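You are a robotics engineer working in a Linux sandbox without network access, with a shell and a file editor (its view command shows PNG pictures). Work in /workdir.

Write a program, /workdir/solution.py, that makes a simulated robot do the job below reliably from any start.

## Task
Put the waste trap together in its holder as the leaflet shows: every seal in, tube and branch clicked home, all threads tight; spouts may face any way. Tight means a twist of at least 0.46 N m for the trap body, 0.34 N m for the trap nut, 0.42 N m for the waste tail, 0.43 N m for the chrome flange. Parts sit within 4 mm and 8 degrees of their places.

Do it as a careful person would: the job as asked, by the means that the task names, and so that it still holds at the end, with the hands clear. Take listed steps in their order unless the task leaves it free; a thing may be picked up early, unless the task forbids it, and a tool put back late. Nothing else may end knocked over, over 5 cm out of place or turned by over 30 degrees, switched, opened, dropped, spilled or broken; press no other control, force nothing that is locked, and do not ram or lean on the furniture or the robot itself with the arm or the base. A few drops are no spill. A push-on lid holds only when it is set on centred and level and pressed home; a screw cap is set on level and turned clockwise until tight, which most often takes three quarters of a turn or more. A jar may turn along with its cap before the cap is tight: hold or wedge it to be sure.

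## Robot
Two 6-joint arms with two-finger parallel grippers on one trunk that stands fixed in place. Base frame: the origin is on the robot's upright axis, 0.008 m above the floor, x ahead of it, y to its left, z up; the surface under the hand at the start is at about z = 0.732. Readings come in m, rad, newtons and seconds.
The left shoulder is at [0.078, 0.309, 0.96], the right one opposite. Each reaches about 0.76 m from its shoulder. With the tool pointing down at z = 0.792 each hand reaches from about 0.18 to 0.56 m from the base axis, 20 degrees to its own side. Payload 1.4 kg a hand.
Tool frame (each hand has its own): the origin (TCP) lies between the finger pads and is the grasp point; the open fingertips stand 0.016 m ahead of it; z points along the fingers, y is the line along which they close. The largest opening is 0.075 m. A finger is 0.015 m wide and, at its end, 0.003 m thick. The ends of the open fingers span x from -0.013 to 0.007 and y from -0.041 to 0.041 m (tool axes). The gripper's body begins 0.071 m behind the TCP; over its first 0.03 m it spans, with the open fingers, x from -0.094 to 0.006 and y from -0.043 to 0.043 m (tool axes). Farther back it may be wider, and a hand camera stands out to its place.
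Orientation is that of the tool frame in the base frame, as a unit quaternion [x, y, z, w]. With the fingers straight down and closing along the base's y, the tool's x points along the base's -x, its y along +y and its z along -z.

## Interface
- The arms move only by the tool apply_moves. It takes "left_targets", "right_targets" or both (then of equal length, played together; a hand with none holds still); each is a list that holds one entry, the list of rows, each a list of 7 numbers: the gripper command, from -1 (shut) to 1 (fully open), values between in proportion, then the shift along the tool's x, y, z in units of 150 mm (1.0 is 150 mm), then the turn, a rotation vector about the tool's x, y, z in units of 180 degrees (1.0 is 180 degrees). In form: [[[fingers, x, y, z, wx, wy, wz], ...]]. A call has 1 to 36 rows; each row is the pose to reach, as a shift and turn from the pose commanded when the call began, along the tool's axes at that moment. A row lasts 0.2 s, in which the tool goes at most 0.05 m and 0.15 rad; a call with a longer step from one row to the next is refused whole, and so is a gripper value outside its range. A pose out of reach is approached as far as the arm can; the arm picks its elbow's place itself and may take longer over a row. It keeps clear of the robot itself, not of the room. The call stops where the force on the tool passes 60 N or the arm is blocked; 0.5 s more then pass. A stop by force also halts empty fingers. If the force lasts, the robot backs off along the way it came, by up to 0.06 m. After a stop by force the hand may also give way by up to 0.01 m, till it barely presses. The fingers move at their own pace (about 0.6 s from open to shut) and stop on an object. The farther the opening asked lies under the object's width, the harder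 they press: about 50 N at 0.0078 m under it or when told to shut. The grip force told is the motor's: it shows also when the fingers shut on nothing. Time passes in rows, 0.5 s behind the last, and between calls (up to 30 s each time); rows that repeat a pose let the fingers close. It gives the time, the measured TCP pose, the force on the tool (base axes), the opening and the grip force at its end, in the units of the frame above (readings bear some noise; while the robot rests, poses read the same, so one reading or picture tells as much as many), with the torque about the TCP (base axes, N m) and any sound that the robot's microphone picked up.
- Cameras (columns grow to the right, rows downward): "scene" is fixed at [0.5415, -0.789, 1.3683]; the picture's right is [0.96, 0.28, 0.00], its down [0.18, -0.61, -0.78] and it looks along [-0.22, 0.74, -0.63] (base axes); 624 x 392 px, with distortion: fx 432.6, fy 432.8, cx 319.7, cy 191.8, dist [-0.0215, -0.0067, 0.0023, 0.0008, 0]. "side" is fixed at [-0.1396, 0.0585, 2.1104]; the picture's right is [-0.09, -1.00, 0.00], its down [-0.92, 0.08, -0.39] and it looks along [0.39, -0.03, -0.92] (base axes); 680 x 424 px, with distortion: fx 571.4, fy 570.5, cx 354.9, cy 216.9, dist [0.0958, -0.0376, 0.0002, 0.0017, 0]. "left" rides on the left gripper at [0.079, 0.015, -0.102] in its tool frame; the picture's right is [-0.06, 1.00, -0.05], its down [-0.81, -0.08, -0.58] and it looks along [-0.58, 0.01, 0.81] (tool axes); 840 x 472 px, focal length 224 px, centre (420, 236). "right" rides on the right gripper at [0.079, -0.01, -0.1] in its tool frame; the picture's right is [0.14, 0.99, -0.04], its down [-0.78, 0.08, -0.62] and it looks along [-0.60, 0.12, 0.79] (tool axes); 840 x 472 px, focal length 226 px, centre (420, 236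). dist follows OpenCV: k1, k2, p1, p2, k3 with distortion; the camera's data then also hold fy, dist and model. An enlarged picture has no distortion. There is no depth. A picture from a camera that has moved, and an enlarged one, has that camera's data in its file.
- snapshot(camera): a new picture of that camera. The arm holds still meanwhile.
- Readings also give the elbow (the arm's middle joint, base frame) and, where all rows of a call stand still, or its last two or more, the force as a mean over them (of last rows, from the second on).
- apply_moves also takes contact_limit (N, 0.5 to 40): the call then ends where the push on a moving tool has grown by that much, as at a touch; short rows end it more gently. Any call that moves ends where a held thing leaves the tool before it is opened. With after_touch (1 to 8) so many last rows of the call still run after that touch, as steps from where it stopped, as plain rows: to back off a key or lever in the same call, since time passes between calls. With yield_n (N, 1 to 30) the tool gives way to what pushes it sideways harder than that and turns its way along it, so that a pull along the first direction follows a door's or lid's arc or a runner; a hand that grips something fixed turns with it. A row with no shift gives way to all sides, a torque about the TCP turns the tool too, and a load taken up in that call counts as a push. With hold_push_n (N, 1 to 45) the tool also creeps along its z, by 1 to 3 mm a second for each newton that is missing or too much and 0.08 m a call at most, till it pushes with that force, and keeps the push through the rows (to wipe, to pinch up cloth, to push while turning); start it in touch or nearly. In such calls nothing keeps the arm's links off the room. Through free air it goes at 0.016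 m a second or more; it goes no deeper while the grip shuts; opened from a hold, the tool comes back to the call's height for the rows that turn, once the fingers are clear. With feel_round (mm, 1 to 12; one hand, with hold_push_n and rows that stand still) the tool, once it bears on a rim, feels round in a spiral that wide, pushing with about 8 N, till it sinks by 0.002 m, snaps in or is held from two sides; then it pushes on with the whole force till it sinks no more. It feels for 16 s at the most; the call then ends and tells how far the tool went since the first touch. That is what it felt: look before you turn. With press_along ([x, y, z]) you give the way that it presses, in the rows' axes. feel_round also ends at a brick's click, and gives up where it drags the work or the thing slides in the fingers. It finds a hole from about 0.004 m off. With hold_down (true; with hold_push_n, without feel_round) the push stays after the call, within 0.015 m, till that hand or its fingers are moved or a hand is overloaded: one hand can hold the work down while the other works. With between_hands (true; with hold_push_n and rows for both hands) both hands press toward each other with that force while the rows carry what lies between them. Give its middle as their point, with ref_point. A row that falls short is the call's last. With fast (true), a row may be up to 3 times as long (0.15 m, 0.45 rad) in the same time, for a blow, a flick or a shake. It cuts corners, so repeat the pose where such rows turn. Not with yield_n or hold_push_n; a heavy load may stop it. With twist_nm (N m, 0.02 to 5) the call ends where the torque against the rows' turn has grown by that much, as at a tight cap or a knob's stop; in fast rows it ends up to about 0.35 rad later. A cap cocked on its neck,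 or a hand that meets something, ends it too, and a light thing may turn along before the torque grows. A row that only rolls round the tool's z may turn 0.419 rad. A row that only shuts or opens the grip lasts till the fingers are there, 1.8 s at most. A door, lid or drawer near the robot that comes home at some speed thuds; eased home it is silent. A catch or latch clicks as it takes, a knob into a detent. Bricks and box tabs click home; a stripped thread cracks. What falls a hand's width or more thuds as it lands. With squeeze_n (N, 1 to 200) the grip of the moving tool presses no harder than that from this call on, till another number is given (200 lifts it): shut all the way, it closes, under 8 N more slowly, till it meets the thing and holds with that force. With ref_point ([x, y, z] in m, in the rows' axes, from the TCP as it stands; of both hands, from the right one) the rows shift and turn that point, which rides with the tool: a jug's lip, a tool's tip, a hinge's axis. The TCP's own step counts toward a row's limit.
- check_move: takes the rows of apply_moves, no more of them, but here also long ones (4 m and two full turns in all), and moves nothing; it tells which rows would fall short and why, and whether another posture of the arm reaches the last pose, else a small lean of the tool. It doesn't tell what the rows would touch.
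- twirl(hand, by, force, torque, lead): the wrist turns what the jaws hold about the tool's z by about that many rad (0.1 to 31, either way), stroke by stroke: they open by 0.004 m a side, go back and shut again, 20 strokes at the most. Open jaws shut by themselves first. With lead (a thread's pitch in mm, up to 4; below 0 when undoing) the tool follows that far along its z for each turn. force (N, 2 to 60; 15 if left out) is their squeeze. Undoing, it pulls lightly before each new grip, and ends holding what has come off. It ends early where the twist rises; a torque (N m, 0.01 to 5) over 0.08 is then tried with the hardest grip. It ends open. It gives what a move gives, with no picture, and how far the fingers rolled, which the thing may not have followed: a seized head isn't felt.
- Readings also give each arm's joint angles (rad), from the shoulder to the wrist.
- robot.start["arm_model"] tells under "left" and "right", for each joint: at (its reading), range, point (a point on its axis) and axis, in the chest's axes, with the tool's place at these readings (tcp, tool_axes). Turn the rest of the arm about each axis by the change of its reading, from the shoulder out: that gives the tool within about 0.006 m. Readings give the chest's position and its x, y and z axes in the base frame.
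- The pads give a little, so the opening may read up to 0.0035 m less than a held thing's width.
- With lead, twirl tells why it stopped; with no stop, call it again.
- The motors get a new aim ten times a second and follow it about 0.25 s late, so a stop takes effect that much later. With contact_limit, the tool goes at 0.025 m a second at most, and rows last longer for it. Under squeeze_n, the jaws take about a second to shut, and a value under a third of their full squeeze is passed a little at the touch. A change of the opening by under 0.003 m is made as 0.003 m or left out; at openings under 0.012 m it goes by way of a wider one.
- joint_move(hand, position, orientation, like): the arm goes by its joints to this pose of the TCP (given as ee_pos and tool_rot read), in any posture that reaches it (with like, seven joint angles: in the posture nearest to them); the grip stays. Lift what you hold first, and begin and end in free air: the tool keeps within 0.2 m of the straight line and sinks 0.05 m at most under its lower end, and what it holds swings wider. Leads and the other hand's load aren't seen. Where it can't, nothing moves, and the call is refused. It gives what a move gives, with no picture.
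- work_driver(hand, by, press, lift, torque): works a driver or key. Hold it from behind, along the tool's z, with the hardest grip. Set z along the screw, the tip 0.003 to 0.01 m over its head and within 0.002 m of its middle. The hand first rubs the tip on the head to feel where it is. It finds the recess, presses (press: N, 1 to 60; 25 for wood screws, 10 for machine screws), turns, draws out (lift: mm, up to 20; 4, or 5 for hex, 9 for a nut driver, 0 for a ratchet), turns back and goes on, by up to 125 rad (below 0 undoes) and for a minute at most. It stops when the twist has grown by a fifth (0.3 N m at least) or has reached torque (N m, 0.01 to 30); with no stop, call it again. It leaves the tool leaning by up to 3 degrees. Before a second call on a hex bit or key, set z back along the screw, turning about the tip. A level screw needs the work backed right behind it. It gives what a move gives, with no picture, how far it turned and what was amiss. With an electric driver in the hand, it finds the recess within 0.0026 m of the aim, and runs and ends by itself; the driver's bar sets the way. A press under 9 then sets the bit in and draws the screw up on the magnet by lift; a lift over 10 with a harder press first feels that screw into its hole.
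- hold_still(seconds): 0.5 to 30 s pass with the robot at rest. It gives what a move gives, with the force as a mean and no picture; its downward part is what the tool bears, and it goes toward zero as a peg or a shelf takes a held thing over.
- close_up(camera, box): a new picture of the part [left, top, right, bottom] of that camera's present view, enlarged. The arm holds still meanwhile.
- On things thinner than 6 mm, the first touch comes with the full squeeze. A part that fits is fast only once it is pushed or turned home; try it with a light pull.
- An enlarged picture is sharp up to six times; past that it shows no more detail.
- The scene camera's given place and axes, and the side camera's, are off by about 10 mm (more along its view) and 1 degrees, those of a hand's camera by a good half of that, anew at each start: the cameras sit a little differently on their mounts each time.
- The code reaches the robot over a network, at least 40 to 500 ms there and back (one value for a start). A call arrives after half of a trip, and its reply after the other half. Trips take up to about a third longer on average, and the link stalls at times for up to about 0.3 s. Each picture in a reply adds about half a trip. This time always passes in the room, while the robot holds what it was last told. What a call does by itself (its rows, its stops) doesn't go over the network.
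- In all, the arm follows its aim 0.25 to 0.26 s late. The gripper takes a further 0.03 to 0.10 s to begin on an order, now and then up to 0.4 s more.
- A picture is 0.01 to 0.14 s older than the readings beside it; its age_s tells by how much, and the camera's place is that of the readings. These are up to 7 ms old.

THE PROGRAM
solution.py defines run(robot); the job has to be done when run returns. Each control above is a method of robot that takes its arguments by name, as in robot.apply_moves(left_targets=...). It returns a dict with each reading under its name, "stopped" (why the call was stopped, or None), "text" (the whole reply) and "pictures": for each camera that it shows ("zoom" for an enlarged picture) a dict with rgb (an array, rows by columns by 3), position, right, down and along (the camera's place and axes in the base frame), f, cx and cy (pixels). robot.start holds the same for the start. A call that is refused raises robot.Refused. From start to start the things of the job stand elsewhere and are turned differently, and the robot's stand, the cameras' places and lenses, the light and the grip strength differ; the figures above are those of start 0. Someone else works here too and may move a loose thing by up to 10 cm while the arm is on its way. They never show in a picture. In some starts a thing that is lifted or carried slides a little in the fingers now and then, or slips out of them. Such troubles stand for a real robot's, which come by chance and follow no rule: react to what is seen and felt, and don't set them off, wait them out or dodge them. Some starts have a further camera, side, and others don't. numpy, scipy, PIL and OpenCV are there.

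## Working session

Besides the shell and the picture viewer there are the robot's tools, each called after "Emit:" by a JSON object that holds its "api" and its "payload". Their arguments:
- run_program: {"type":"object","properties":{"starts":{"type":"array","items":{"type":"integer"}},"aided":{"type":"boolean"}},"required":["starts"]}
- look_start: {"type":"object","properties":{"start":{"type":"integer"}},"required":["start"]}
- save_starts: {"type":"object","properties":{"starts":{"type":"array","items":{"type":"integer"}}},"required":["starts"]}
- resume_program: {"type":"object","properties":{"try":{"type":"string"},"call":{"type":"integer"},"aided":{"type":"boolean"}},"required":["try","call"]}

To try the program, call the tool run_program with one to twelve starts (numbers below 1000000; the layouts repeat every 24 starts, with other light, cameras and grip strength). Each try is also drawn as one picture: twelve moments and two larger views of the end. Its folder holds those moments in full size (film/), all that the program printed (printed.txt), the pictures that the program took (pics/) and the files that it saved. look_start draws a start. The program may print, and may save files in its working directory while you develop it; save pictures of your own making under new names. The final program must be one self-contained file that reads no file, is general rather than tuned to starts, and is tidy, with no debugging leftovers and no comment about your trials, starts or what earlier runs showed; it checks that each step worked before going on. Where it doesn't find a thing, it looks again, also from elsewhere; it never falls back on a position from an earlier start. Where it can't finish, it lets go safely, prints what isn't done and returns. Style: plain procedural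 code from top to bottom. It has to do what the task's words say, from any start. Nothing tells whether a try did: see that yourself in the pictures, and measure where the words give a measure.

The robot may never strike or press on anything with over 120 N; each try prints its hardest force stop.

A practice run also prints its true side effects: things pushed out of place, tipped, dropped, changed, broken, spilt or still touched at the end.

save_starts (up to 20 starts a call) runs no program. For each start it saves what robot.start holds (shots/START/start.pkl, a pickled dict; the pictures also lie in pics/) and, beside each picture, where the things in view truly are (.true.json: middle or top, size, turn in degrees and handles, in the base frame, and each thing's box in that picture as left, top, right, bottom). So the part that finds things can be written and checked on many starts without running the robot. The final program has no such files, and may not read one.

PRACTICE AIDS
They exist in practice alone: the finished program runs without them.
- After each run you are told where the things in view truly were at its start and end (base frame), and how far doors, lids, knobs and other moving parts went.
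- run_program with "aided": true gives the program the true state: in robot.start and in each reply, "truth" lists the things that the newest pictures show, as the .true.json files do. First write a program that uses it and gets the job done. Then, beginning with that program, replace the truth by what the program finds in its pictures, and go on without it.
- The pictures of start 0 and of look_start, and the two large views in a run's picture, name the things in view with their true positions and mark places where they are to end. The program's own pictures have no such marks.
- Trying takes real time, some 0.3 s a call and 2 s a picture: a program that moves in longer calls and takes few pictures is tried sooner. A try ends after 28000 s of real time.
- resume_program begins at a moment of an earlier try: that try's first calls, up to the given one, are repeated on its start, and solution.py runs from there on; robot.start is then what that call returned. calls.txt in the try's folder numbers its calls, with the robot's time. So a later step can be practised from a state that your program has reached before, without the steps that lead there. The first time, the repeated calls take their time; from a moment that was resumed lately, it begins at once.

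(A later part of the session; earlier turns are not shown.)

```bash
cd /workdir && wc -l src/*.py && cat dev/mk.sh && cat dev/e12.py && grep -n "fitted=" dev/mock.py
```

```text
    96 src/a_kin.py
   259 src/b_arm.py
    63 src/d_shape.py
   261 src/e_fit.py
   113 src/f_cal.py
   252 src/g_find.py
   286 src/h_plan.py
   104 src/i_survey.py
   317 src/j_work.py
   481 src/k_fit.py
    18 src/z_main.py
  2250 total
#!/bin/sh
# usage: mk.sh dev/eN.py  -> solution.py = src + debug hooks + experiment
cd /workdir; cat src/[a-z]_*.py dev/dbg.py "$@" > solution.py; python3 -m py_compile solution.py
_survey = survey
def survey():
    s = int(os.getcwd().split('start')[-1]); f = '/workdir/dev/sv/%d.pkl' % s
    DBG.update(max=1400, verbose=0, w=200); DBG['truth'].update(truth_of(world['reply']))
    if os.path.exists(f):
        w = pickle.load(open(f, 'rb'))[1]; world.update({k: w[k] for k in ('board', 'parts', 'bars')})
        for h in HANDS: world[h]['fit'] = w[h]['fit']; go(h, [park_joints(h)], gap=.05)
    else:
        views = _survey(); pickle.dump((0, slim()), open('sv.pkl', 'wb')); dbg_views(views)
        T = DBG['truth']; log('SURVEY', {n: (round(float(np.linalg.norm((middle_of(p) - T[n]['centre'])[:2])) * 1e3), round(float(p['score']), 2)) for n, p in world['parts'].items() if n in T}, 'lacking', [n for n in SECTIONS if n not in world['parts']])
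    log('BEGIN', time.strftime('%H:%M:%S')); checkpoint('survey')
42:    found(s); world.update(fitted=['trap cup'],missing=set(),heard='',missed=[],tipped=False,popped=False,refuted=[]); world['washer on bar']=True
```

```bash
cd /workdir && cat src/b_arm.py src/z_main.py
```

```text
# ---------------------------------------------------------------- readings and motion

JOINT_STIFFNESS = np.array([80.0, 80.0, 80.0, 10.0, 10.0, 10.0])  # N m per rad by which the command leads a joint
JOINT_LAG = np.array([0.22, 0.78, 0.66, 0.44, 0.4, 0.42]) * DEG  # how far friction holds a joint back
JOINT_DROOP = np.array([0, 0.18, 0.2, 0, 0, 0]) * DEG
JOINT_PLAY = np.array([0.17, 0, 0, 0, 0, 0]) * DEG  # how far a link that gravity does not load trails its motor
JOINT_SAG = (0.5, 1.9, 2.1)  # degrees per metre of lever, for shoulder, elbow and wrist
FINE_JOINTS = [1, 3, 4]  # the joints that take small steps well
WIND_UP = 0.05  # the gears give by this share of the command's lead


def call(control, **arguments):
    reply = getattr(world["robot"], control)(**arguments)
    if "time_s" in reply:
        world["reply"] = reply
    sounds = "".join(line for line in reply["text"].splitlines() if line.startswith("heard"))
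    world.update(heard=world["heard"] + sounds, popped=world["popped"] or "pop" in sounds)
    return reply


def clicked():
    return "snap" in world["heard"] or "click" in world["heard"]


def reading(hand, name):
    return np.array(world["reply"][f"{hand}_{name}"], float)


def read_joints(hand):
    return joints_for(hand, reading(hand, "ee_pos"), Rotation.from_quat(reading(hand, "tool_rot")).as_matrix())


def trailing(hand):
    """How far the links are behind their motors."""
    return world[hand]["play"] + WIND_UP * (world[hand]["aim"] - read_joints(hand))


def joint_errors(hand, q, fit):
    """What the true joint angles have beyond the motors' readings: zero offsets and sag."""
    _, axes, (root, elbow, wrist, knuckle) = arm_at(hand, q)
    out, weight = heading(q[0]), knuckle + 0.06 * axes[:, 2]
    levers = np.array([0.0, (0.6 * elbow + 0.6 * wrist + weight - 2.2 * root) @ out,
                       (0.5 * wrist + weight - 1.5 * elbow) @ out, (weight - wrist) @ out, 0.0, 0.0])
    return DEG * (fit[:6] + levers * np.array([0.0, *fit[12:15], 0.0, 0.0]))


def true_joints(hand):
    q = read_joints(hand) - trailing(hand)
    return q + joint_errors(hand, q, world[hand]["fit"])


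def true_pose(hand):
    return arm_at(hand, true_joints(hand))[:2]


def motor_joints(hand, q):
    fit = world[hand]["fit"]
    return q - joint_errors(hand, q - joint_errors(hand, q, fit), fit)


def command(hand, waypoints, gap=None, grip=None, speed=1.0, rest=0, **options):
    """Lead the commanded joints through the waypoints, and return why the motion was stopped, if it was.

    The fingers go to the opening grip before the arm moves, or to the opening gap on the way.
    """
    state = world[hand]
    state["gap"] = next(opening for opening in (grip, gap, state["gap"]) if opening is not None)
    line = [state["aim"]] * (1 if grip is None else 2)
    for q in waypoints:
        q = np.clip(q + max(JOINT_LOW[2] - q[2], 0) * np.array([0, -0.5, 1, -0.5, 0, 0]), JOINT_LOW, JOINT_HIGH)
        positions, axes, _ = arm_at(hand, np.linspace(line[-1], q, 9))
        shift = np.linalg.norm(np.diff(positions, axis=0), axis=1).max()
        swing = np.linalg.norm(turn_vector(axes[1:] @ axes[:-1].transpose(0, 2, 1)), axis=1).max()
        steps = max(1, int(np.ceil(8 * max(shift / 0.045, swing / 0.14) / speed)))
        line += list(np.linspace(line[-1], q, steps + 1)[1:])
    line = line[1:] + [line[-1]] * rest
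    for first in range(0, len(line), 36):
        chunk = np.array(line[first:first + 36])
        origin, frame, _ = arm_at(hand, state["aim"])
        positions, axes, _ = arm_at(hand, chunk)
        rows = np.c_[np.full(len(chunk), 2 * state["gap"] / FULL_GAP - 1), (positions - origin) @ frame / 0.15,
                     turn_vector(frame.T @ axes) / np.pi]
        reply = call("apply_moves", **{f"{hand}_targets": [rows.tolist()]}, **options)
        for aim in chunk:
            lead = state["lead"] + aim - state["aim"]
            state.update(aim=aim, lead=np.clip(lead, -JOINT_LAG, JOINT_LAG))
            state["play"] = np.clip(state["play"] + lead - state["lead"], -JOINT_PLAY, JOINT_PLAY)
        for each in HANDS if reply["stopped"] else ():
            world[each].update(aim=read_joints(each), lead=0.0, stopped=True)
        check_hold(hand)
        if reply["stopped"] or "leant on" in reply["text"]:
            return reply["stopped"] or "the arm leant on something"
    return None


def renew_command(hand):
    """After a stop the commanded pose is only roughly known. In free air, set it to the pose that is read."""
    q = read_joints(hand)
    try:
        call("joint_move", hand=hand, position=reading(hand, "ee_pos").tolist(), orientation=reading(hand, "tool_rot").tolist(),
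             like=reading(hand, "joint angles").tolist())
    except world["robot"].Refused:
        return
    world[hand].update(aim=q, lead=0.0, stopped=False)


def work_point(hand, q):
    """Where the held part's foot is, or else the spot between the fingertips."""
    position, axes, _ = arm_at(hand, q)
    return position + axes @ (world[hand]["load"]["foot"] if world[hand]["load"] else PINCH)


def jacobian(hand, q):
    """How the work point moves with each joint."""
    return (work_point(hand, q + 1e-5 * np.eye(6)) - work_point(hand, q)).T / 1e-5


def fine_step(hand, q, shift, joints=FINE_JOINTS):
    """The turns of some joints that shift the work point; two joints see to the level part of the shift only."""
    step = np.zeros(6)
    step[joints] = np.linalg.lstsq(jacobian(hand, q)[:len(joints), joints], shift[:len(joints)], rcond=0.1)[0]
    return step


def without_jerks(hand, waypoints):
    """Swing and elbow jerk when they are asked for a small step: leave such steps to shoulder and wrist."""
    path, now = np.array(waypoints), true_joints(hand)
    for joint in np.eye(6)[[0, 2]]:
        spared = (path - now) * joint
        other = path - spared + [fine_step(hand, q, jacobian(hand, q) @ step) for q, step in zip(path, spared)]
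        askew = np.linalg.norm(arm_at(hand, other)[1][..., 2] - arm_at(hand, path)[1][..., 2], axis=1).max()
        if askew < 1.5 * DEG and np.abs(work_point(hand, other) - work_point(hand, path)).max() < 0.5 * MM:
            path = other
    return path


def effort(hand, q, push, twist):
    """The lead with which the joints press down with a push (N) and turn clockwise with a twist (N m).

    The push is aimed a little outward, because the arm draws back as the work gives.
    """
    upright = turn_vector(arm_at(hand, q + 1e-5 * np.eye(6))[1] @ arm_at(hand, q)[1].T)[:, 2] / 1e-5
    force = 0.05 * max(push - 10, 0) * heading(q[0]) - push * UP
    return (force @ jacobian(hand, q) - twist * upright) / JOINT_STIFFNESS


def go(hand, waypoints, push=0.0, twist=0.0, **options):
    """Move through true joint angles, leading each joint by what its friction holds back."""
    path, last = [], read_joints(hand) - trailing(hand)
    way = np.clip((world[hand]["aim"] - last + JOINT_DROOP) / (JOINT_LAG + JOINT_PLAY), -1, 1)
    for q, force, torque, _ in zip(without_jerks(hand, waypoints), *np.broadcast_arrays(push, twist, range(len(waypoints)))):
        motors = motor_joints(hand, q)
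        way, last = np.clip(way + (motors - last) / (0.12 * DEG), -1, 1), motors
        path.append(motors + (JOINT_LAG + JOINT_PLAY) * way - JOINT_DROOP + effort(hand, q, force, torque))
    return command(hand, path, **options)


def miss(hand, q):
    """The way from the work point to where the true joint angles q would have it."""
    return work_point(hand, q) - work_point(hand, true_joints(hand))


def is_at(hand, q, sideways, upward):
    way = miss(hand, q)
    return np.hypot(*way[:2]) < sideways * MM and abs(way[2]) < upward * MM


def settle(hand, q, sideways=1.2, upward=1.6, tries=4):
    """Correct the command until the work point is within so many millimetres of where the joint angles q have it."""
    if not is_at(hand, q, 7, 9):
        go(hand, [q], speed=0.3)
    for _ in range(tries):
        if is_at(hand, q, sideways, upward):
            break
        joints = FINE_JOINTS[1:] if is_at(hand, q, np.inf, upward) else FINE_JOINTS
        step = np.clip(fine_step(hand, true_joints(hand), miss(hand, q), joints), -1.5 * DEG, 1.5 * DEG)
        lead = world[hand]["aim"] - read_joints(hand) + JOINT_DROOP
        slack = np.clip(JOINT_LAG - lead * np.sign(step), 0, None) * np.sign(step)
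        start = world[hand]["aim"] + slack * np.clip(np.abs(step) / (0.12 * DEG), 0, 1)
        if command(hand, [start + share * step for share in (0.4, 0.9)]):
            break


def rise(hand, height, **options):
    position, axes = true_pose(hand)
    for _ in range(3):
        start = true_pose(hand)[0]
        if not go(hand, [joints_for(hand, start + share * (position + height * UP - start), axes)
                         for share in (0.15, 0.5, 0.85, 1)], **options):
            break


def wake(robot):
    world.clear()
    world.update(robot=robot, reply=robot.start, heard="", popped=False, tipped=False, fitted=["trap cup"], missing=set(),
                 missed=[], refuted=[], spouts={})
    world["washer on bar"] = True
    for hand in HANDS:
        model, picture = robot.start["arm_model"][hand], robot.start["pictures"][hand]
        axes = Rotation.from_matrix(np.transpose(model["tool_axes"])).as_matrix()
        position = np.add(model["tcp"], robot.start["chest position"])
        world[hand] = dict(aim=read_joints(hand), lead=0.0, play=0.0, gap=FULL_GAP, load=None, stopped=False,
                           fit=np.r_[np.zeros(12), JOINT_SAG], lens=picture,
                           mount=(axes.T @ (picture["position"] - position), axes.T @ told_axes(picture)))


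# ---------------------------------------------------------------- cameras

def told_axes(picture):
    return Rotation.from_matrix(np.transpose([picture["right"], picture["down"], picture["along"]])).as_matrix()


def camera_on(hand, q, fit):
    """Place and axes of a hand's camera at true joint angles."""
    position, axes, _ = arm_at(hand, q)
    place, frame = world[hand]["mount"]
    axes = axes @ turn(fit[9:12] * DEG)
    return position + axes @ (place + fit[6:9] * MM), axes @ frame


def locate_camera(view, fit=None):
    hand, q = view["hand"], view["motors"]
    fit = world[hand]["fit"] if fit is None else fit
    view["q"] = q + joint_errors(hand, q, fit)
    view["place"], view["axes"] = camera_on(hand, view["q"], fit)
    return view


def project(view, points):
    """Array coordinates (column, row) of points in a view."""
    seen = (points - view["place"]) @ view["axes"]
    return view["f"] * seen[..., :2] / np.maximum(seen[..., 2:], 1e-6) + view["centre"]


def rays(view, pixels):
    flat = (np.asarray(pixels, float) - view["centre"]) / view["f"]
    return unit(np.concatenate([flat, np.ones_like(flat[..., :1])], -1)) @ view["axes"].T


def look(hand, around=None):
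    """A picture of the hand's camera, enlarged on the points given."""
    if around is None:
        picture = call("snapshot", camera=hand)["pictures"][hand]
    else:
        lens = world[hand]["lens"]
        size = np.array(lens["rgb"].shape[1::-1])
        wide = locate_camera(dict(hand=hand, motors=read_joints(hand), f=lens["f"], centre=size / 2))
        pixels = np.clip(project(wide, np.reshape(around, (-1, 3))), 0, size)
        half = size / 2 * np.clip((np.ptp(pixels, axis=0) / size).max(), 1 / 6, 0.95)
        middle = np.clip((pixels.min(0) + pixels.max(0)) / 2, half, size - half)
        box = [int(round(v)) for v in (*(middle - half), *(middle + half))]
        picture = call("close_up", camera=hand, box=box)["pictures"]["zoom"]
    place, frame = world[hand]["mount"]
    axes = told_axes(picture) @ frame.T
    return locate_camera(dict(hand=hand, rgb=picture["rgb"], f=picture["f"], gap=float(reading(hand, "finger_gap")),
                              centre=np.array([picture["cx"], picture["cy"]]) - 0.5,
                              motors=joints_for(hand, picture["position"] - axes @ place, axes) - trailing(hand)))


def run(robot):
    wake(robot)
    try:
        survey()
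        for name in SEATS:
            fit(name)
        print("The trap is put together.")
    except (RuntimeError, robot.Refused) as trouble:
        print(f"Stopped: {trouble}. Not done: {', '.join(name for name in SEATS if name not in world['fitted'])}.")
    if "parts" in world:
        try:
            free_hands()
            for hand in HANDS:
                park(hand)
        except (RuntimeError, robot.Refused) as trouble:
            print(f"The hands are not clear: {trouble}.")
```

```bash
cd /workdir && sed -i "s/popped=False,refuted=\[\])/popped=False,refuted=[],spouts={})/" dev/mock.py && (time python3 dev/mock.py 2 2>&1 | tail -15) && cat src/k_fit.py
```

```text
2 total 679 263 86 ['black 19s 11c 7p cpu1', 'trap 96s 28c 5p cpu1', 'dip 97s 48c 15p cpu12', 'red 18s 10c 7p cpu0', 'yellow 22s 15c 6p cpu0', 'trap 106s 33c 6p cpu1', 'hose 24s 12c 5p cpu0', 'blue 25s 12c 6p cpu0', 'waste 101s 29c 5p cpu1', 'overflow 23s 13c 6p cpu0', 'orange 18s 10c 7p cpu1', 'chrome 98s 29c 5p cpu1', 'basin 25s 12c 6p cpu1']


# ---------------------------------------------------------------- the growing trap

def stack():
    return [world["parts"][name] for name in world["fitted"]]


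def stack_axis():
    return world["parts"]["trap cup"]["axis"]


def rim_for(name):
    """The middle of the rim over or into which a part goes."""
    return top_of(world["parts"][SEATS[name][0]])


def seated(name, short=0.0):
    """A part as it stands when it is home, or short of that."""
    part = solid(name, rim_for(name) + (short - SEATS[name][1] * MM) * stack_axis(), stack_axis())
    return dict(part, spout=world["spouts"].get(name, part["spout"]))


def upper_stack():
    top = max(extent(part)[1] for part in stack())
    return [part for part in stack() if middle_of(part)[2] > top - 0.085]


def move_stack(seen):
    """Take the whole trap to stand as one of its parts is seen to."""
    known = world["parts"][seen["name"]]
    shift, rotation = middle_of(seen) - middle_of(known), np.cross(known["axis"], seen["axis"])
    world["parts"].update({part["name"]: moved(part, shift, rotation, middle_of(known)) for part in stack()})


def see_stack(view, others=()):
    """Measure where the trap stands for the hand that looks, and how it leans in its holder."""
    pivot = middle_of(upper_stack()[-1])
    righted = [moved(part, 0, 0.5 * np.cross(stack_axis(), UP), pivot) for part in upper_stack()]
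    found, share = measure(righted, view, others, 12 * MM, 10 * MM, 1 * DEG)
    world["tipped"] = share < (0.18 if np.linalg.norm(middle_of(found[-1]) - pivot) < 5 * MM else 0.27)
    if world["tipped"]:
        raise RuntimeError("the trap does not stand as it did")
    move_stack(found[-1])


def right_trap(name):
    """Find the trap again and, if it has tipped in its holder, take it by its top and stand it upright."""
    upper, foot = upper_stack(), world["parts"]["trap cup"]["foot"]
    tilts = [0 * UP] + [angle * DEG * way for angle in (7, 10, 13) for way in heading(np.arange(16) * np.pi / 8)]
    for hand in sorted(HANDS, key=lambda hand: hand != nearest_hand(foot)) * 2:
        if not hover_over_trap(hand, name, 0.035):
            continue
        view = look(hand, np.concatenate([box_around(part, 0.035) for part in upper]))
        guesses = [measure([moved(part, 0, np.cross(stack_axis(), UP) + tilt, foot) for part in upper], view, (), 0.025, 0.02, 4 * DEG)[0]
                   for tilt in tilts]
        found, share = max((refine(guess, [view], tilt_spread=4 * DEG) for guess in guesses), key=lambda result: result[1])
        top = max(found, key=lambda part: top_of(part)[2])
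        if share < 0.3:
            continue
        if top["axis"][2] > np.cos(4 * DEG):
            move_stack(top)
            world["tipped"] = False
            return
        axes = true_pose(hand)[1]
        grasp = top_of(top) - 8 * MM * top["axis"] - axes @ PINCH
        go(hand, [joints_for(hand, grasp + height * MM * UP, axes) for height in (45, 10, 3, 0)], speed=0.4)
        turns = turn(np.outer([0.2, 0.5, 0.8, 1, 1], np.cross(top["axis"], UP)))
        go(hand, joints_for(hand, foot + turns @ (grasp - foot), turns @ axes), [0, 0, 0, 1, 2], grip=0)
        rise(hand, 0.045, grip=FULL_GAP)
    raise RuntimeError("the trap is not upright in its holder")


def look_at_joint(hand, part):
    return look(hand, np.r_[box_around(part, 0.01), box_around(solid("trap cup", rim_for(part["name"]) - 0.055 * UP), 0.01)])


def off_rim(part):
    """How many millimetres a part's mouth is beside the trap's axis, and how many over its rim."""
    offset = (part["foot"] + MOUTHS.get(part["name"], 0) * part["axis"] - rim_for(part["name"])) / MM
    return np.linalg.norm(np.cross(offset, stack_axis())), offset @ stack_axis()


def askew(part):
    return np.arccos(np.clip(part["axis"] @ stack_axis(), -1, 1))


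def is_started(part):
    """Whether a rigid part is past its rim."""
    aside, height = off_rim(part)
    return not is_soft(part["name"]) and aside < 8 and height < -3.5 and askew(part) < 10 * DEG


def see_joint(hand):
    """Measure the held part and the trap in one picture."""
    view = look_at_joint(hand, held_part(hand))
    see_load(hand, view, upper_stack())
    see_stack(view, [held_part(hand)])


def facing_spin(hand):
    """The spin at which the tool points at the trap the way the arm does."""
    return azimuth_of(world["parts"]["trap cup"]["foot"] - shoulder(hand))


def spin_of(hand):
    closing = true_pose(hand)[1][:, 1]
    return facing_spin(hand) + (np.arctan2(-closing[0], closing[1]) - facing_spin(hand) + np.pi) % (2 * np.pi) - np.pi


def spin_range(hand, load):
    """The spins between which a hand can turn a part on its seat."""
    spins = facing_spin(hand) + np.arange(-90, 91, 5) * DEG
    q = joints_holding(hand, load, seated(load["name"], 3 * MM)["foot"], spins)
    free = (joint_room(q) > 0.16) & (q[:, 2] > 0.75) & (clearance(hand, q, FULL_GAP, None, [load["name"], *world["fitted"]]) > 6 * MM)
    runs, count = ndimage.label(free)
    spins = spins[runs == 1 + np.bincount(runs)[1:].argmax()] if count else spins[18:19]
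    return spins[0], spins[-1]


def fitting_spin(hand, load, spare=0.0):
    """Cost and spin of the best way to hold a part from over the trap down to its seat, with some reach to spare."""
    name, turns = load["name"], np.arange(-60, 61, 6) * DEG
    feet = np.linspace(seated(name)["foot"], rim_for(name) + 0.04 * UP, 3)[:, None]
    q = joints_holding(hand, load, feet, facing_spin(hand) + turns)
    stretched = joints_holding(hand, load, feet + spare * heading(facing_spin(hand)), facing_spin(hand) + turns)
    cost = np.where(joint_room(stretched) > 0, strain(hand, q, opening_for(load), None, (name, *world["fitted"])), np.inf).max(0)
    best = (np.minimum(cost, 1000) + 4 * turns ** 2).argmin()
    return cost[best] + 4 * turns[best] ** 2, facing_spin(hand) + turns[best]


def plan_fitting(part):
    """The best way to carry a part from where it stands onto the trap: cost beyond that of the best hold, hand and hold."""
    name, options, least = part["name"], [(np.inf, None, None)], 100.0
    for hand in HANDS:
        for load in ways_to_hold(name, LEANS[(LEANS >= 0) & (LEANS <= 60)]) if part["axis"][2] > 0.7 else []:
            cost = fitting_spin(hand, load, 8 * MM)[0] + (load["lean"] / (30 * DEG) - 0.5) ** 2
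            if name in (*CLICKS, "basin stopper"):
                cost += max(load["lean"] / DEG - 30, 0) / 4
            if name in TIGHT and cost < np.inf:
                cost += (50 * DEG / (np.ptp(spin_range(hand, load)) + 0.01)) ** 2
            least = min(least, cost)
            options.append((cost + best_grasp(hand, load, part)[0] if cost < np.inf else cost, hand, load))
    cost, hand, load = min(options, key=lambda option: option[0])
    return cost - least, hand, load


def over_rim(hand, spin, low, offset, height, tilt=0.0):
    """Joint angles that hold the load's mouth over the rim, tilted down to the side low and shifted that way, in mm."""
    load = world[hand]["load"]
    axis = unit(stack_axis() + np.tan(tilt) * low)
    mouth = rim_for(load["name"]) + MM * (offset * low + height * stack_axis())
    return joints_holding(hand, load, mouth - MOUTHS.get(load["name"], 0) * axis, spin, axis)


def line_up(hand, goal, sideways=1.5, upward=3.0):
    """Bring the load to a goal over the trap, looking until the picture agrees. False if it stays far off."""
    for _ in range(3):
        settle(hand, goal(), 0.8 * sideways, 0.8 * upward)
        see_joint(hand)
        if is_at(hand, goal(), sideways, upward):
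            break
    return is_at(hand, goal(), 6, 9)


# ---------------------------------------------------------------- setting a part on

def press_down(hand, depth, hardest):
    """Lower the load to a depth (mm) under the rim, twisting a little and pressing harder while it sticks."""
    spin, height, push = spin_of(hand), off_rim(held_part(hand))[1], 0.0
    for step in range(20):
        if height < 1.5 - depth or push > hardest or clicked():
            break
        aim = max(height - 7, -depth - 1)
        go(hand, [over_rim(hand, spin + 3 * DEG * (-1) ** step, UP, 0, (height + aim) / 2), over_rim(hand, spin, UP, 0, aim)], push)
        height = off_rim(held_part(hand))[1]
        log('    press aim %.1f at %.1f aside %.1f push %.1f' % (aim, height, off_rim(held_part(hand))[0], push), r1(reading(hand, 'ft_force')), rel(world[hand]['load']['name']))
        push = max(0.0, push + 0.27 * (height - aim))
    if push > 2:
        go(hand, [over_rim(hand, spin, UP, 0, height)] * 2, [push / 2, 0])


def set_on(hand):
    """Start the held part on its rim: tilted, with one edge first, then drawn home and righted.

    A seal that still hangs on the rim is first pressed over it with the level part.
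    """
    name = world[hand]["load"]["name"]
    spin = fitting_spin(hand, world[hand]["load"])[1]
    side, skirt = -1 if name in GOES_INSIDE else 1, MOUTHS.get(name, 0) / MM
    on_seal = is_soft(world["fitted"][-1]) and name not in GOES_INSIDE

    def at(offset, height, tilt=1.0):
        return over_rim(hand, spin, -heading(spin), side * offset, height, tilt * min(3.7 / BORES[name], 13 * DEG))

    travel(hand, at(0, 30, 0) if on_seal else at(3.5, 28 + skirt), rest=1)
    see_joint(hand)
    if skirt:
        go(hand, [at(3.5, height + skirt) for height in (18, 13, 11, 10)], speed=0.5)
        line_up(hand, lambda: at(3.5, 10 + skirt), 2.5, 5)
    for attempt in range(4 if on_seal else 6):
        if on_seal and attempt < (3 if name in RINGS else 1):
            go(hand, [at(0, height, 0) for height in (18, 13, 11, 10)], speed=0.5)
            if not line_up(hand, lambda: at(0, 10, 0), 1.2):
                continue
            settle(hand, at(0, 4 - min(attempt, 1), 0), 1.0, 2.5, 3)
        else:
            go(hand, [at(3.5, height) for height in (16, 11, 9, 8)], speed=0.5)
            if not line_up(hand, lambda: at(3.5, 8)):
                continue
            settle(hand, at(3.5, -0.5), 1.5, 1.3)
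            pull = 3 + attempt / 2
            go(hand, [at(1.5, -1.5), at(-1, -2), at(-pull, -2.5), at(-pull, -2.5)])
            go(hand, [at(-pull, -4 - step / 2, 1 - step / 7) for step in range(8)] + [at(-1, -8, 0), at(0, -9, 0)])
        press_down(hand, 6, 8 if on_seal else 3)
        see_load(hand, look_at_joint(hand, held_part(hand)), upper_stack())
        log('#%d started?' % DBG['n'], attempt, r1(off_rim(held_part(hand))), 'askew %.0f' % (askew(held_part(hand)) / DEG), rel(name), rel(world['fitted'][-1]))
        if is_started(held_part(hand)):
            return
        go(hand, [at(0, 4, 0), at(0, 16, 0)], speed=0.5)
    if on_seal:
        world["missing"].add(world["fitted"][-1])
    rise(hand, 0.02 + skirt * MM)
    raise RuntimeError(f"the {name} would not start on the {SEATS[name][0]}")


def hook_seal(hand):
    """Hook a seal that is held by its wall over the far side of the rim, and draw it against the neck.

    The fingers stay above the rim; when they open, the seal drops round the neck.
    """
    load = world[hand]["load"]
    name, spin = load["name"], fitting_spin(hand, load)[1]
    low = load["side"] * heading(spin + np.pi / 2)
    near, far = max(tips_under(load) / MM, 1) + 2.5, -min(4, SEATS[name][1] - 0.5)

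    def at(offset, height):
        return over_rim(hand, spin, low, offset, height + (near + far) / 2, (near - far) / (2 * BORES[name]))

    travel(hand, at(2.5, 26), rest=1)
    see_joint(hand)
    for _ in range(4):
        go(hand, [at(2.5, height) for height in (15, 11, 9, 8)], speed=0.5)
        line_up(hand, lambda: at(2.5, 7), 1.3, 2.5)
        line_up(hand, lambda: at(2.5, 0), 1.5, 1.3)
        go(hand, [at(offset, 0) for offset in (1, -0.5, -2, -2)])
        see_joint(hand)
        if is_at(hand, at(-0.5, -0.5), 1.9, 2.7):
            break
        go(hand, [at(1, 0), at(1, 4)])


def overhang(seal):
    """How far a seal's inner edge is in from its place where it is still over the rim, and in which direction from the axis."""
    name, (first, second), angles = seal["name"], across_axes(seal["axis"]), np.arange(36)[:, None] * 10 * DEG
    edge = seal["foot"] - rim_for(name) + BORES[name] * MM * (np.cos(angles) * first + np.sin(angles) * second)
    inward = np.where(edge[:, 2] > -1 * MM, BORES[name] * MM - np.hypot(edge[:, 0], edge[:, 1]), -1)
    return inward.max(), unit(edge[inward.argmax()] * [1, 1, 0])


def nudge_seal(hand, seal):
    """Draw the side of a seal that hangs on the rim off it, from inside, with shut fingers."""
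    rim, way, (position, axes) = rim_for(seal["name"]), overhang(seal)[1], true_pose(hand)
    outline = finger_edges(hand, true_joints(hand), 0)[0] - position
    tips = outline[outline[:, 2] < outline[:, 2].min() + max(extent(seal)[1] - rim[2] - 2 * MM, 3 * MM)]
    inside = np.r_[(middle_of(seal) + 0.018 * seal["axis"] - (tips.max(0) + tips.min(0)) / 2)[:2], rim[2] + 1.8 * MM - tips[:, 2].min()]
    stroke = ((BORES[seal["name"]] + 1) * MM - ((inside + tips - rim) @ way).max()) * way

    def at(share, height):
        return joints_for(hand, inside + share * stroke + height * MM * UP, axes)

    go(hand, [at(0, height) for height in (25, 12, 7, 5, 4)], grip=0, speed=0.5)
    for share in (0, 0.5, 1):
        settle(hand, at(share, 0), 1.0, 1.2)
    go(hand, [at(0.5, 1), at(0, 3), at(0, 25)], speed=0.4)
    go(hand, [joints_for(hand, position, axes)], gap=FULL_GAP, rest=2)


def locate_on_trap(name, view):
    """The likeliest pose of a part between its rim and its seat, and a score for it."""
    guesses = [seated(name, short) for short in np.arange(0, SEATS[name][1] + 4, 6) * MM]
    if name in RINGS:
        for tilt, aside, depth in ((15 * DEG, 0.1, 5), (35 * DEG, 0.3, 7), (83 * DEG, 0.85, 17)):
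            hanging = seated(name, (SEATS[name][1] - depth) * MM)
            guesses += [moved(hanging, aside * radius_of(name) * low, tilt * np.cross(UP, low)) for low in heading(np.arange(12) * 30 * DEG)]
        return locate_ring(guesses, view, upper_stack())
    found = [measure([guess], view, upper_stack(), 5 * MM, 3 * MM, 3 * DEG) for guess in guesses]
    return max(((part, share * colour_share(part, view, upper_stack())) for (part,), share in found), key=lambda result: result[1])


def see_on_trap(hand, name):
    """Look for a part on the trap; false if it is not there."""
    view = look_at_joint(hand, seated(name, SEATS[name][1] * MM))
    world["missing"].add(name)
    world["parts"][name] = seated(name)
    see_stack(view, [] if name in RINGS else [seated(name)])
    part, score = locate_on_trap(name, view)
    log('#%d on trap' % DBG['n'], name, r1(off_rim(part)), round(askew(part) / DEG), round(float(score), 2), 'oh %.1f' % (overhang(part)[0] / MM), rel(name))
    if score > 0.25:
        world["missing"].discard(name)
        world["parts"][name] = part
    return score > 0.25


def sits_well(part):
    """Whether a part is in its place; a ring or the collar need only be on its neck, for the next part takes it along."""
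    name, (aside, height) = part["name"], off_rim(part)
    if is_soft(name):
        return aside < 5 and height < 3 and askew(part) < 25 * DEG and overhang(part)[0] < (2.2 + 0.4 * part.get("nudges", 0)) * MM
    if name in (*RINGS, "overflow collar"):
        return aside < 5 and height < -5
    if name == "basin stopper" and world["popped"]:
        return False
    return aside < 4 and abs((part["foot"] - seated(name)["foot"]) @ stack_axis()) < 2 * MM and askew(part) < 7 * DEG


def is_on_trap(hand, name):
    """Look for a part on the trap, and centre it there if it is a seal."""
    for nudges in range(5):
        if not see_on_trap(hand, name):
            return False
        part = world["parts"][name] = dict(world["parts"][name], nudges=nudges)
        if not is_soft(name) or sits_well(part) or askew(part) > 55 * DEG or nudges == 4:
            return True
        nudge_seal(hand, part)


# ---------------------------------------------------------------- clicks and threads

def press_home(hand, push):
    """Press once on the held part, with a push that rises and falls without a pause."""
    q = over_rim(hand, spin_of(hand), UP, 0, off_rim(held_part(hand))[1])
    pushes = np.r_[np.linspace(0, push - 3, int(push / 5))[1:], push - 1.5, push, push * np.array([0.75, 0.5, 0.3, 0.12, 0])]
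    stopped = go(hand, [q] * len(pushes), pushes)
    log('#%d pressed' % DBG['n'], push, r1(off_rim(held_part(hand))), r1(reading(hand, 'ft_force')), rel(world[hand]['load']['name']))
    if stopped:
        renew_command(hand)


def press_to_click(hand):
    """Press on the held part, harder each time, until there is a click; false if none comes."""
    world["heard"] = ""
    for push in (20, 34, 46, 54, 60):
        press_home(hand, push)
        if clicked():
            break
    return clicked()


def mend_click(hand):
    """If a click joint was heard to come apart, press it home again by way of the held part, provided that this bears on it."""
    if world["popped"] and world[hand]["load"]["name"] in ("hose branch", "waste tail", "chrome flange", "basin stopper"):
        world["popped"] = False
        press_to_click(hand)


def click_home(hand):
    """Click the held part home. A dip tube that does not click is upside down, and is taken out again."""
    name, spin, height = world[hand]["load"]["name"], spin_of(hand), off_rim(held_part(hand))[1]
    if press_to_click(hand):
        return
    if name == "dip tube":
        go(hand, [over_rim(hand, spin, UP, 0, out) for out in np.linspace(height, 25, 12)])
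        put_down(hand)
        world["parts"][name] = turned_over(world["parts"][name])
    raise RuntimeError(f"the {name} did not click")


def twist_on(hand, centre):
    """The torque with which the hand twists something clockwise about an upright axis."""
    return float((reading(hand, "ft_torque") + np.cross(true_pose(hand)[0] - centre, reading(hand, "ft_force")))[2])


def screw_home(hand):
    """Turn the held part clockwise, stroke by stroke, until it is tight. Returns how far it was turned."""
    name = world[hand]["load"]["name"]
    hold = as_held(name, world[hand]["load"]["lean"])
    first, last = spin_range(hand, hold)
    wanted, turned = TIGHT[name] + 0.35, 0.0

    def arc(end, step):
        spins = np.linspace(spin_of(hand), end, 2 + int(abs(end - spin_of(hand)) / (step * DEG)))[1:]
        return joints_holding(hand, world[hand]["load"], seated(name, THREAD_LENGTH * max(1 - turned / THREAD_TURN, 0))["foot"], spins)

    def regrip(end):
        spout, world[hand]["load"] = held_part(hand)["spout"], hold
        path = arc(end, 7)
        go(hand, path, grip=opening_for(hold))
        settle(hand, path[-1], 2.5, 2.5, 6)
        world[hand]["load"] = dict(hold, spout=spout @ true_pose(hand)[1])

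    while turned < 2.5 * THREAD_TURN:
        start, path = spin_of(hand), arc(first, 7 if turned + spin_of(hand) - first < 0.75 * THREAD_TURN else 4.5)
        push = 4 if turned < 1.2 * THREAD_TURN else 9
        stopped = go(hand, [*path, path[-1]], [push] * len(path) + [0], grip=0, twist_nm=0.3)
        turned += max(start - spin_of(hand), 20 * DEG)
        log('  stroke %d..%d turned %d twist %.2f' % (start / DEG, spin_of(hand) / DEG, turned / DEG, twist_on(hand, rim_for(name))), r1(reading(hand, 'ft_force')), r1(reading(hand, 'finger_gap'), 1e3), 'STOP' if stopped else '', rel(name), yaws())
        stiff = stopped or twist_on(hand, rim_for(name)) > 0.4
        mend_click(hand)
        if stiff:
            regrip(min(last, (first + last) / 2 + 20 * DEG))
            command(hand, [], grip=0)
            start, twist = spin_of(hand), 0.0
            for _ in range(12):
                go(hand, arc(spin_of(hand) - 3.5 * DEG, 2), 4, twist)
                twist = max(twist_on(hand, rim_for(name)), 0)
                log('    proof %.1f %.2f' % (spin_of(hand) / DEG, twist), r1(reading(hand, 'ft_force')), rel(name), yaws())
                if twist > wanted or spin_of(hand) < first:
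                    break
            go(hand, [*arc(spin_of(hand), 2)] * 2, [2, 0], [twist / 2, 0])
            turned += max(start - spin_of(hand), 0)
            if twist > wanted:
                return turned
        regrip(last)
    command(hand, [], grip=0)
    world["popped"] |= "hose branch" in world["fitted"]  # a branch that is not clicked home turns along
    raise RuntimeError(f"the {name} does not get tight")


# ---------------------------------------------------------------- the job

def attach(hand, attempt):
    """Fit the held part to the trap, let go of it and check that it sits in its place."""
    name, world["heard"] = world[hand]["load"]["name"], ""
    if is_soft(name):
        hook_seal(hand)
    else:
        if not is_started(held_part(hand)):
            set_on(hand)
        short = THREAD_LENGTH if name in TIGHT else max(tips_under(world[hand]["load"]) + 1.5 * MM, 0)
        press_down(hand, SEATS[name][1] - (MOUTHS.get(name, 0) + short) / MM, 10)
        world["parts"].update({below: seated(below) for below in world["fitted"][1:]})
    if name in CLICKS and not clicked():
        click_home(hand)
    if name == "basin stopper":
        press_home(hand, min(44 + 8 * attempt, 60))
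    if name not in TIGHT:
        mend_click(hand)
    felt_home = name in CLICKS or (name in TIGHT and screw_home(hand) > 0.8 * THREAD_TURN)
    world["spouts"][name] = held_part(hand)["spout"]
    let_go(hand, seated(name))
    if not felt_home and not (is_on_trap(hand, name) and sits_well(world["parts"][name])):
        raise RuntimeError(f"the {name} does not sit in its place")


def free_hands():
    """Let go safely of whatever is held."""
    for hand in (hand for hand in HANDS if world[hand]["load"]):
        if is_started(held_part(hand)):
            let_go(hand, held_part(hand))
        else:
            put_down(hand)


def fit(name):
    """Find, fetch and attach a part, trying again after a mishap."""
    patience = world["reply"]["time_s"] + 600
    world.update(missed=[], refuted=[])
    for attempt in range(8):
        if world["fitted"][-1] in world["missing"]:
            fit(world["fitted"].pop())
        try:
            free_hands()
            if world["tipped"]:
                right_trap(name)
            lost = name in world["missing"] or name not in world["parts"]
            if lost:
                search(name)
            if name == "dip tube" and (lost or attempt == 0):
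                orient_tube()
            if name in (*TIGHT, *CLICKS) or not sits_well(world["parts"][name]):
                attach(fetch(name), attempt)
            if not is_soft(name):
                world["parts"][name] = seated(name)
            world["fitted"].append(name)
            return
        except (RuntimeError, world["robot"].Refused) as trouble:
            print(f"Mishap: {trouble}.")
        if world["reply"]["time_s"] > patience:
            break
    raise RuntimeError(f"the {name} could not be fitted")
real	0m26.385s
user	0m25.975s
sys	0m0.391s
```

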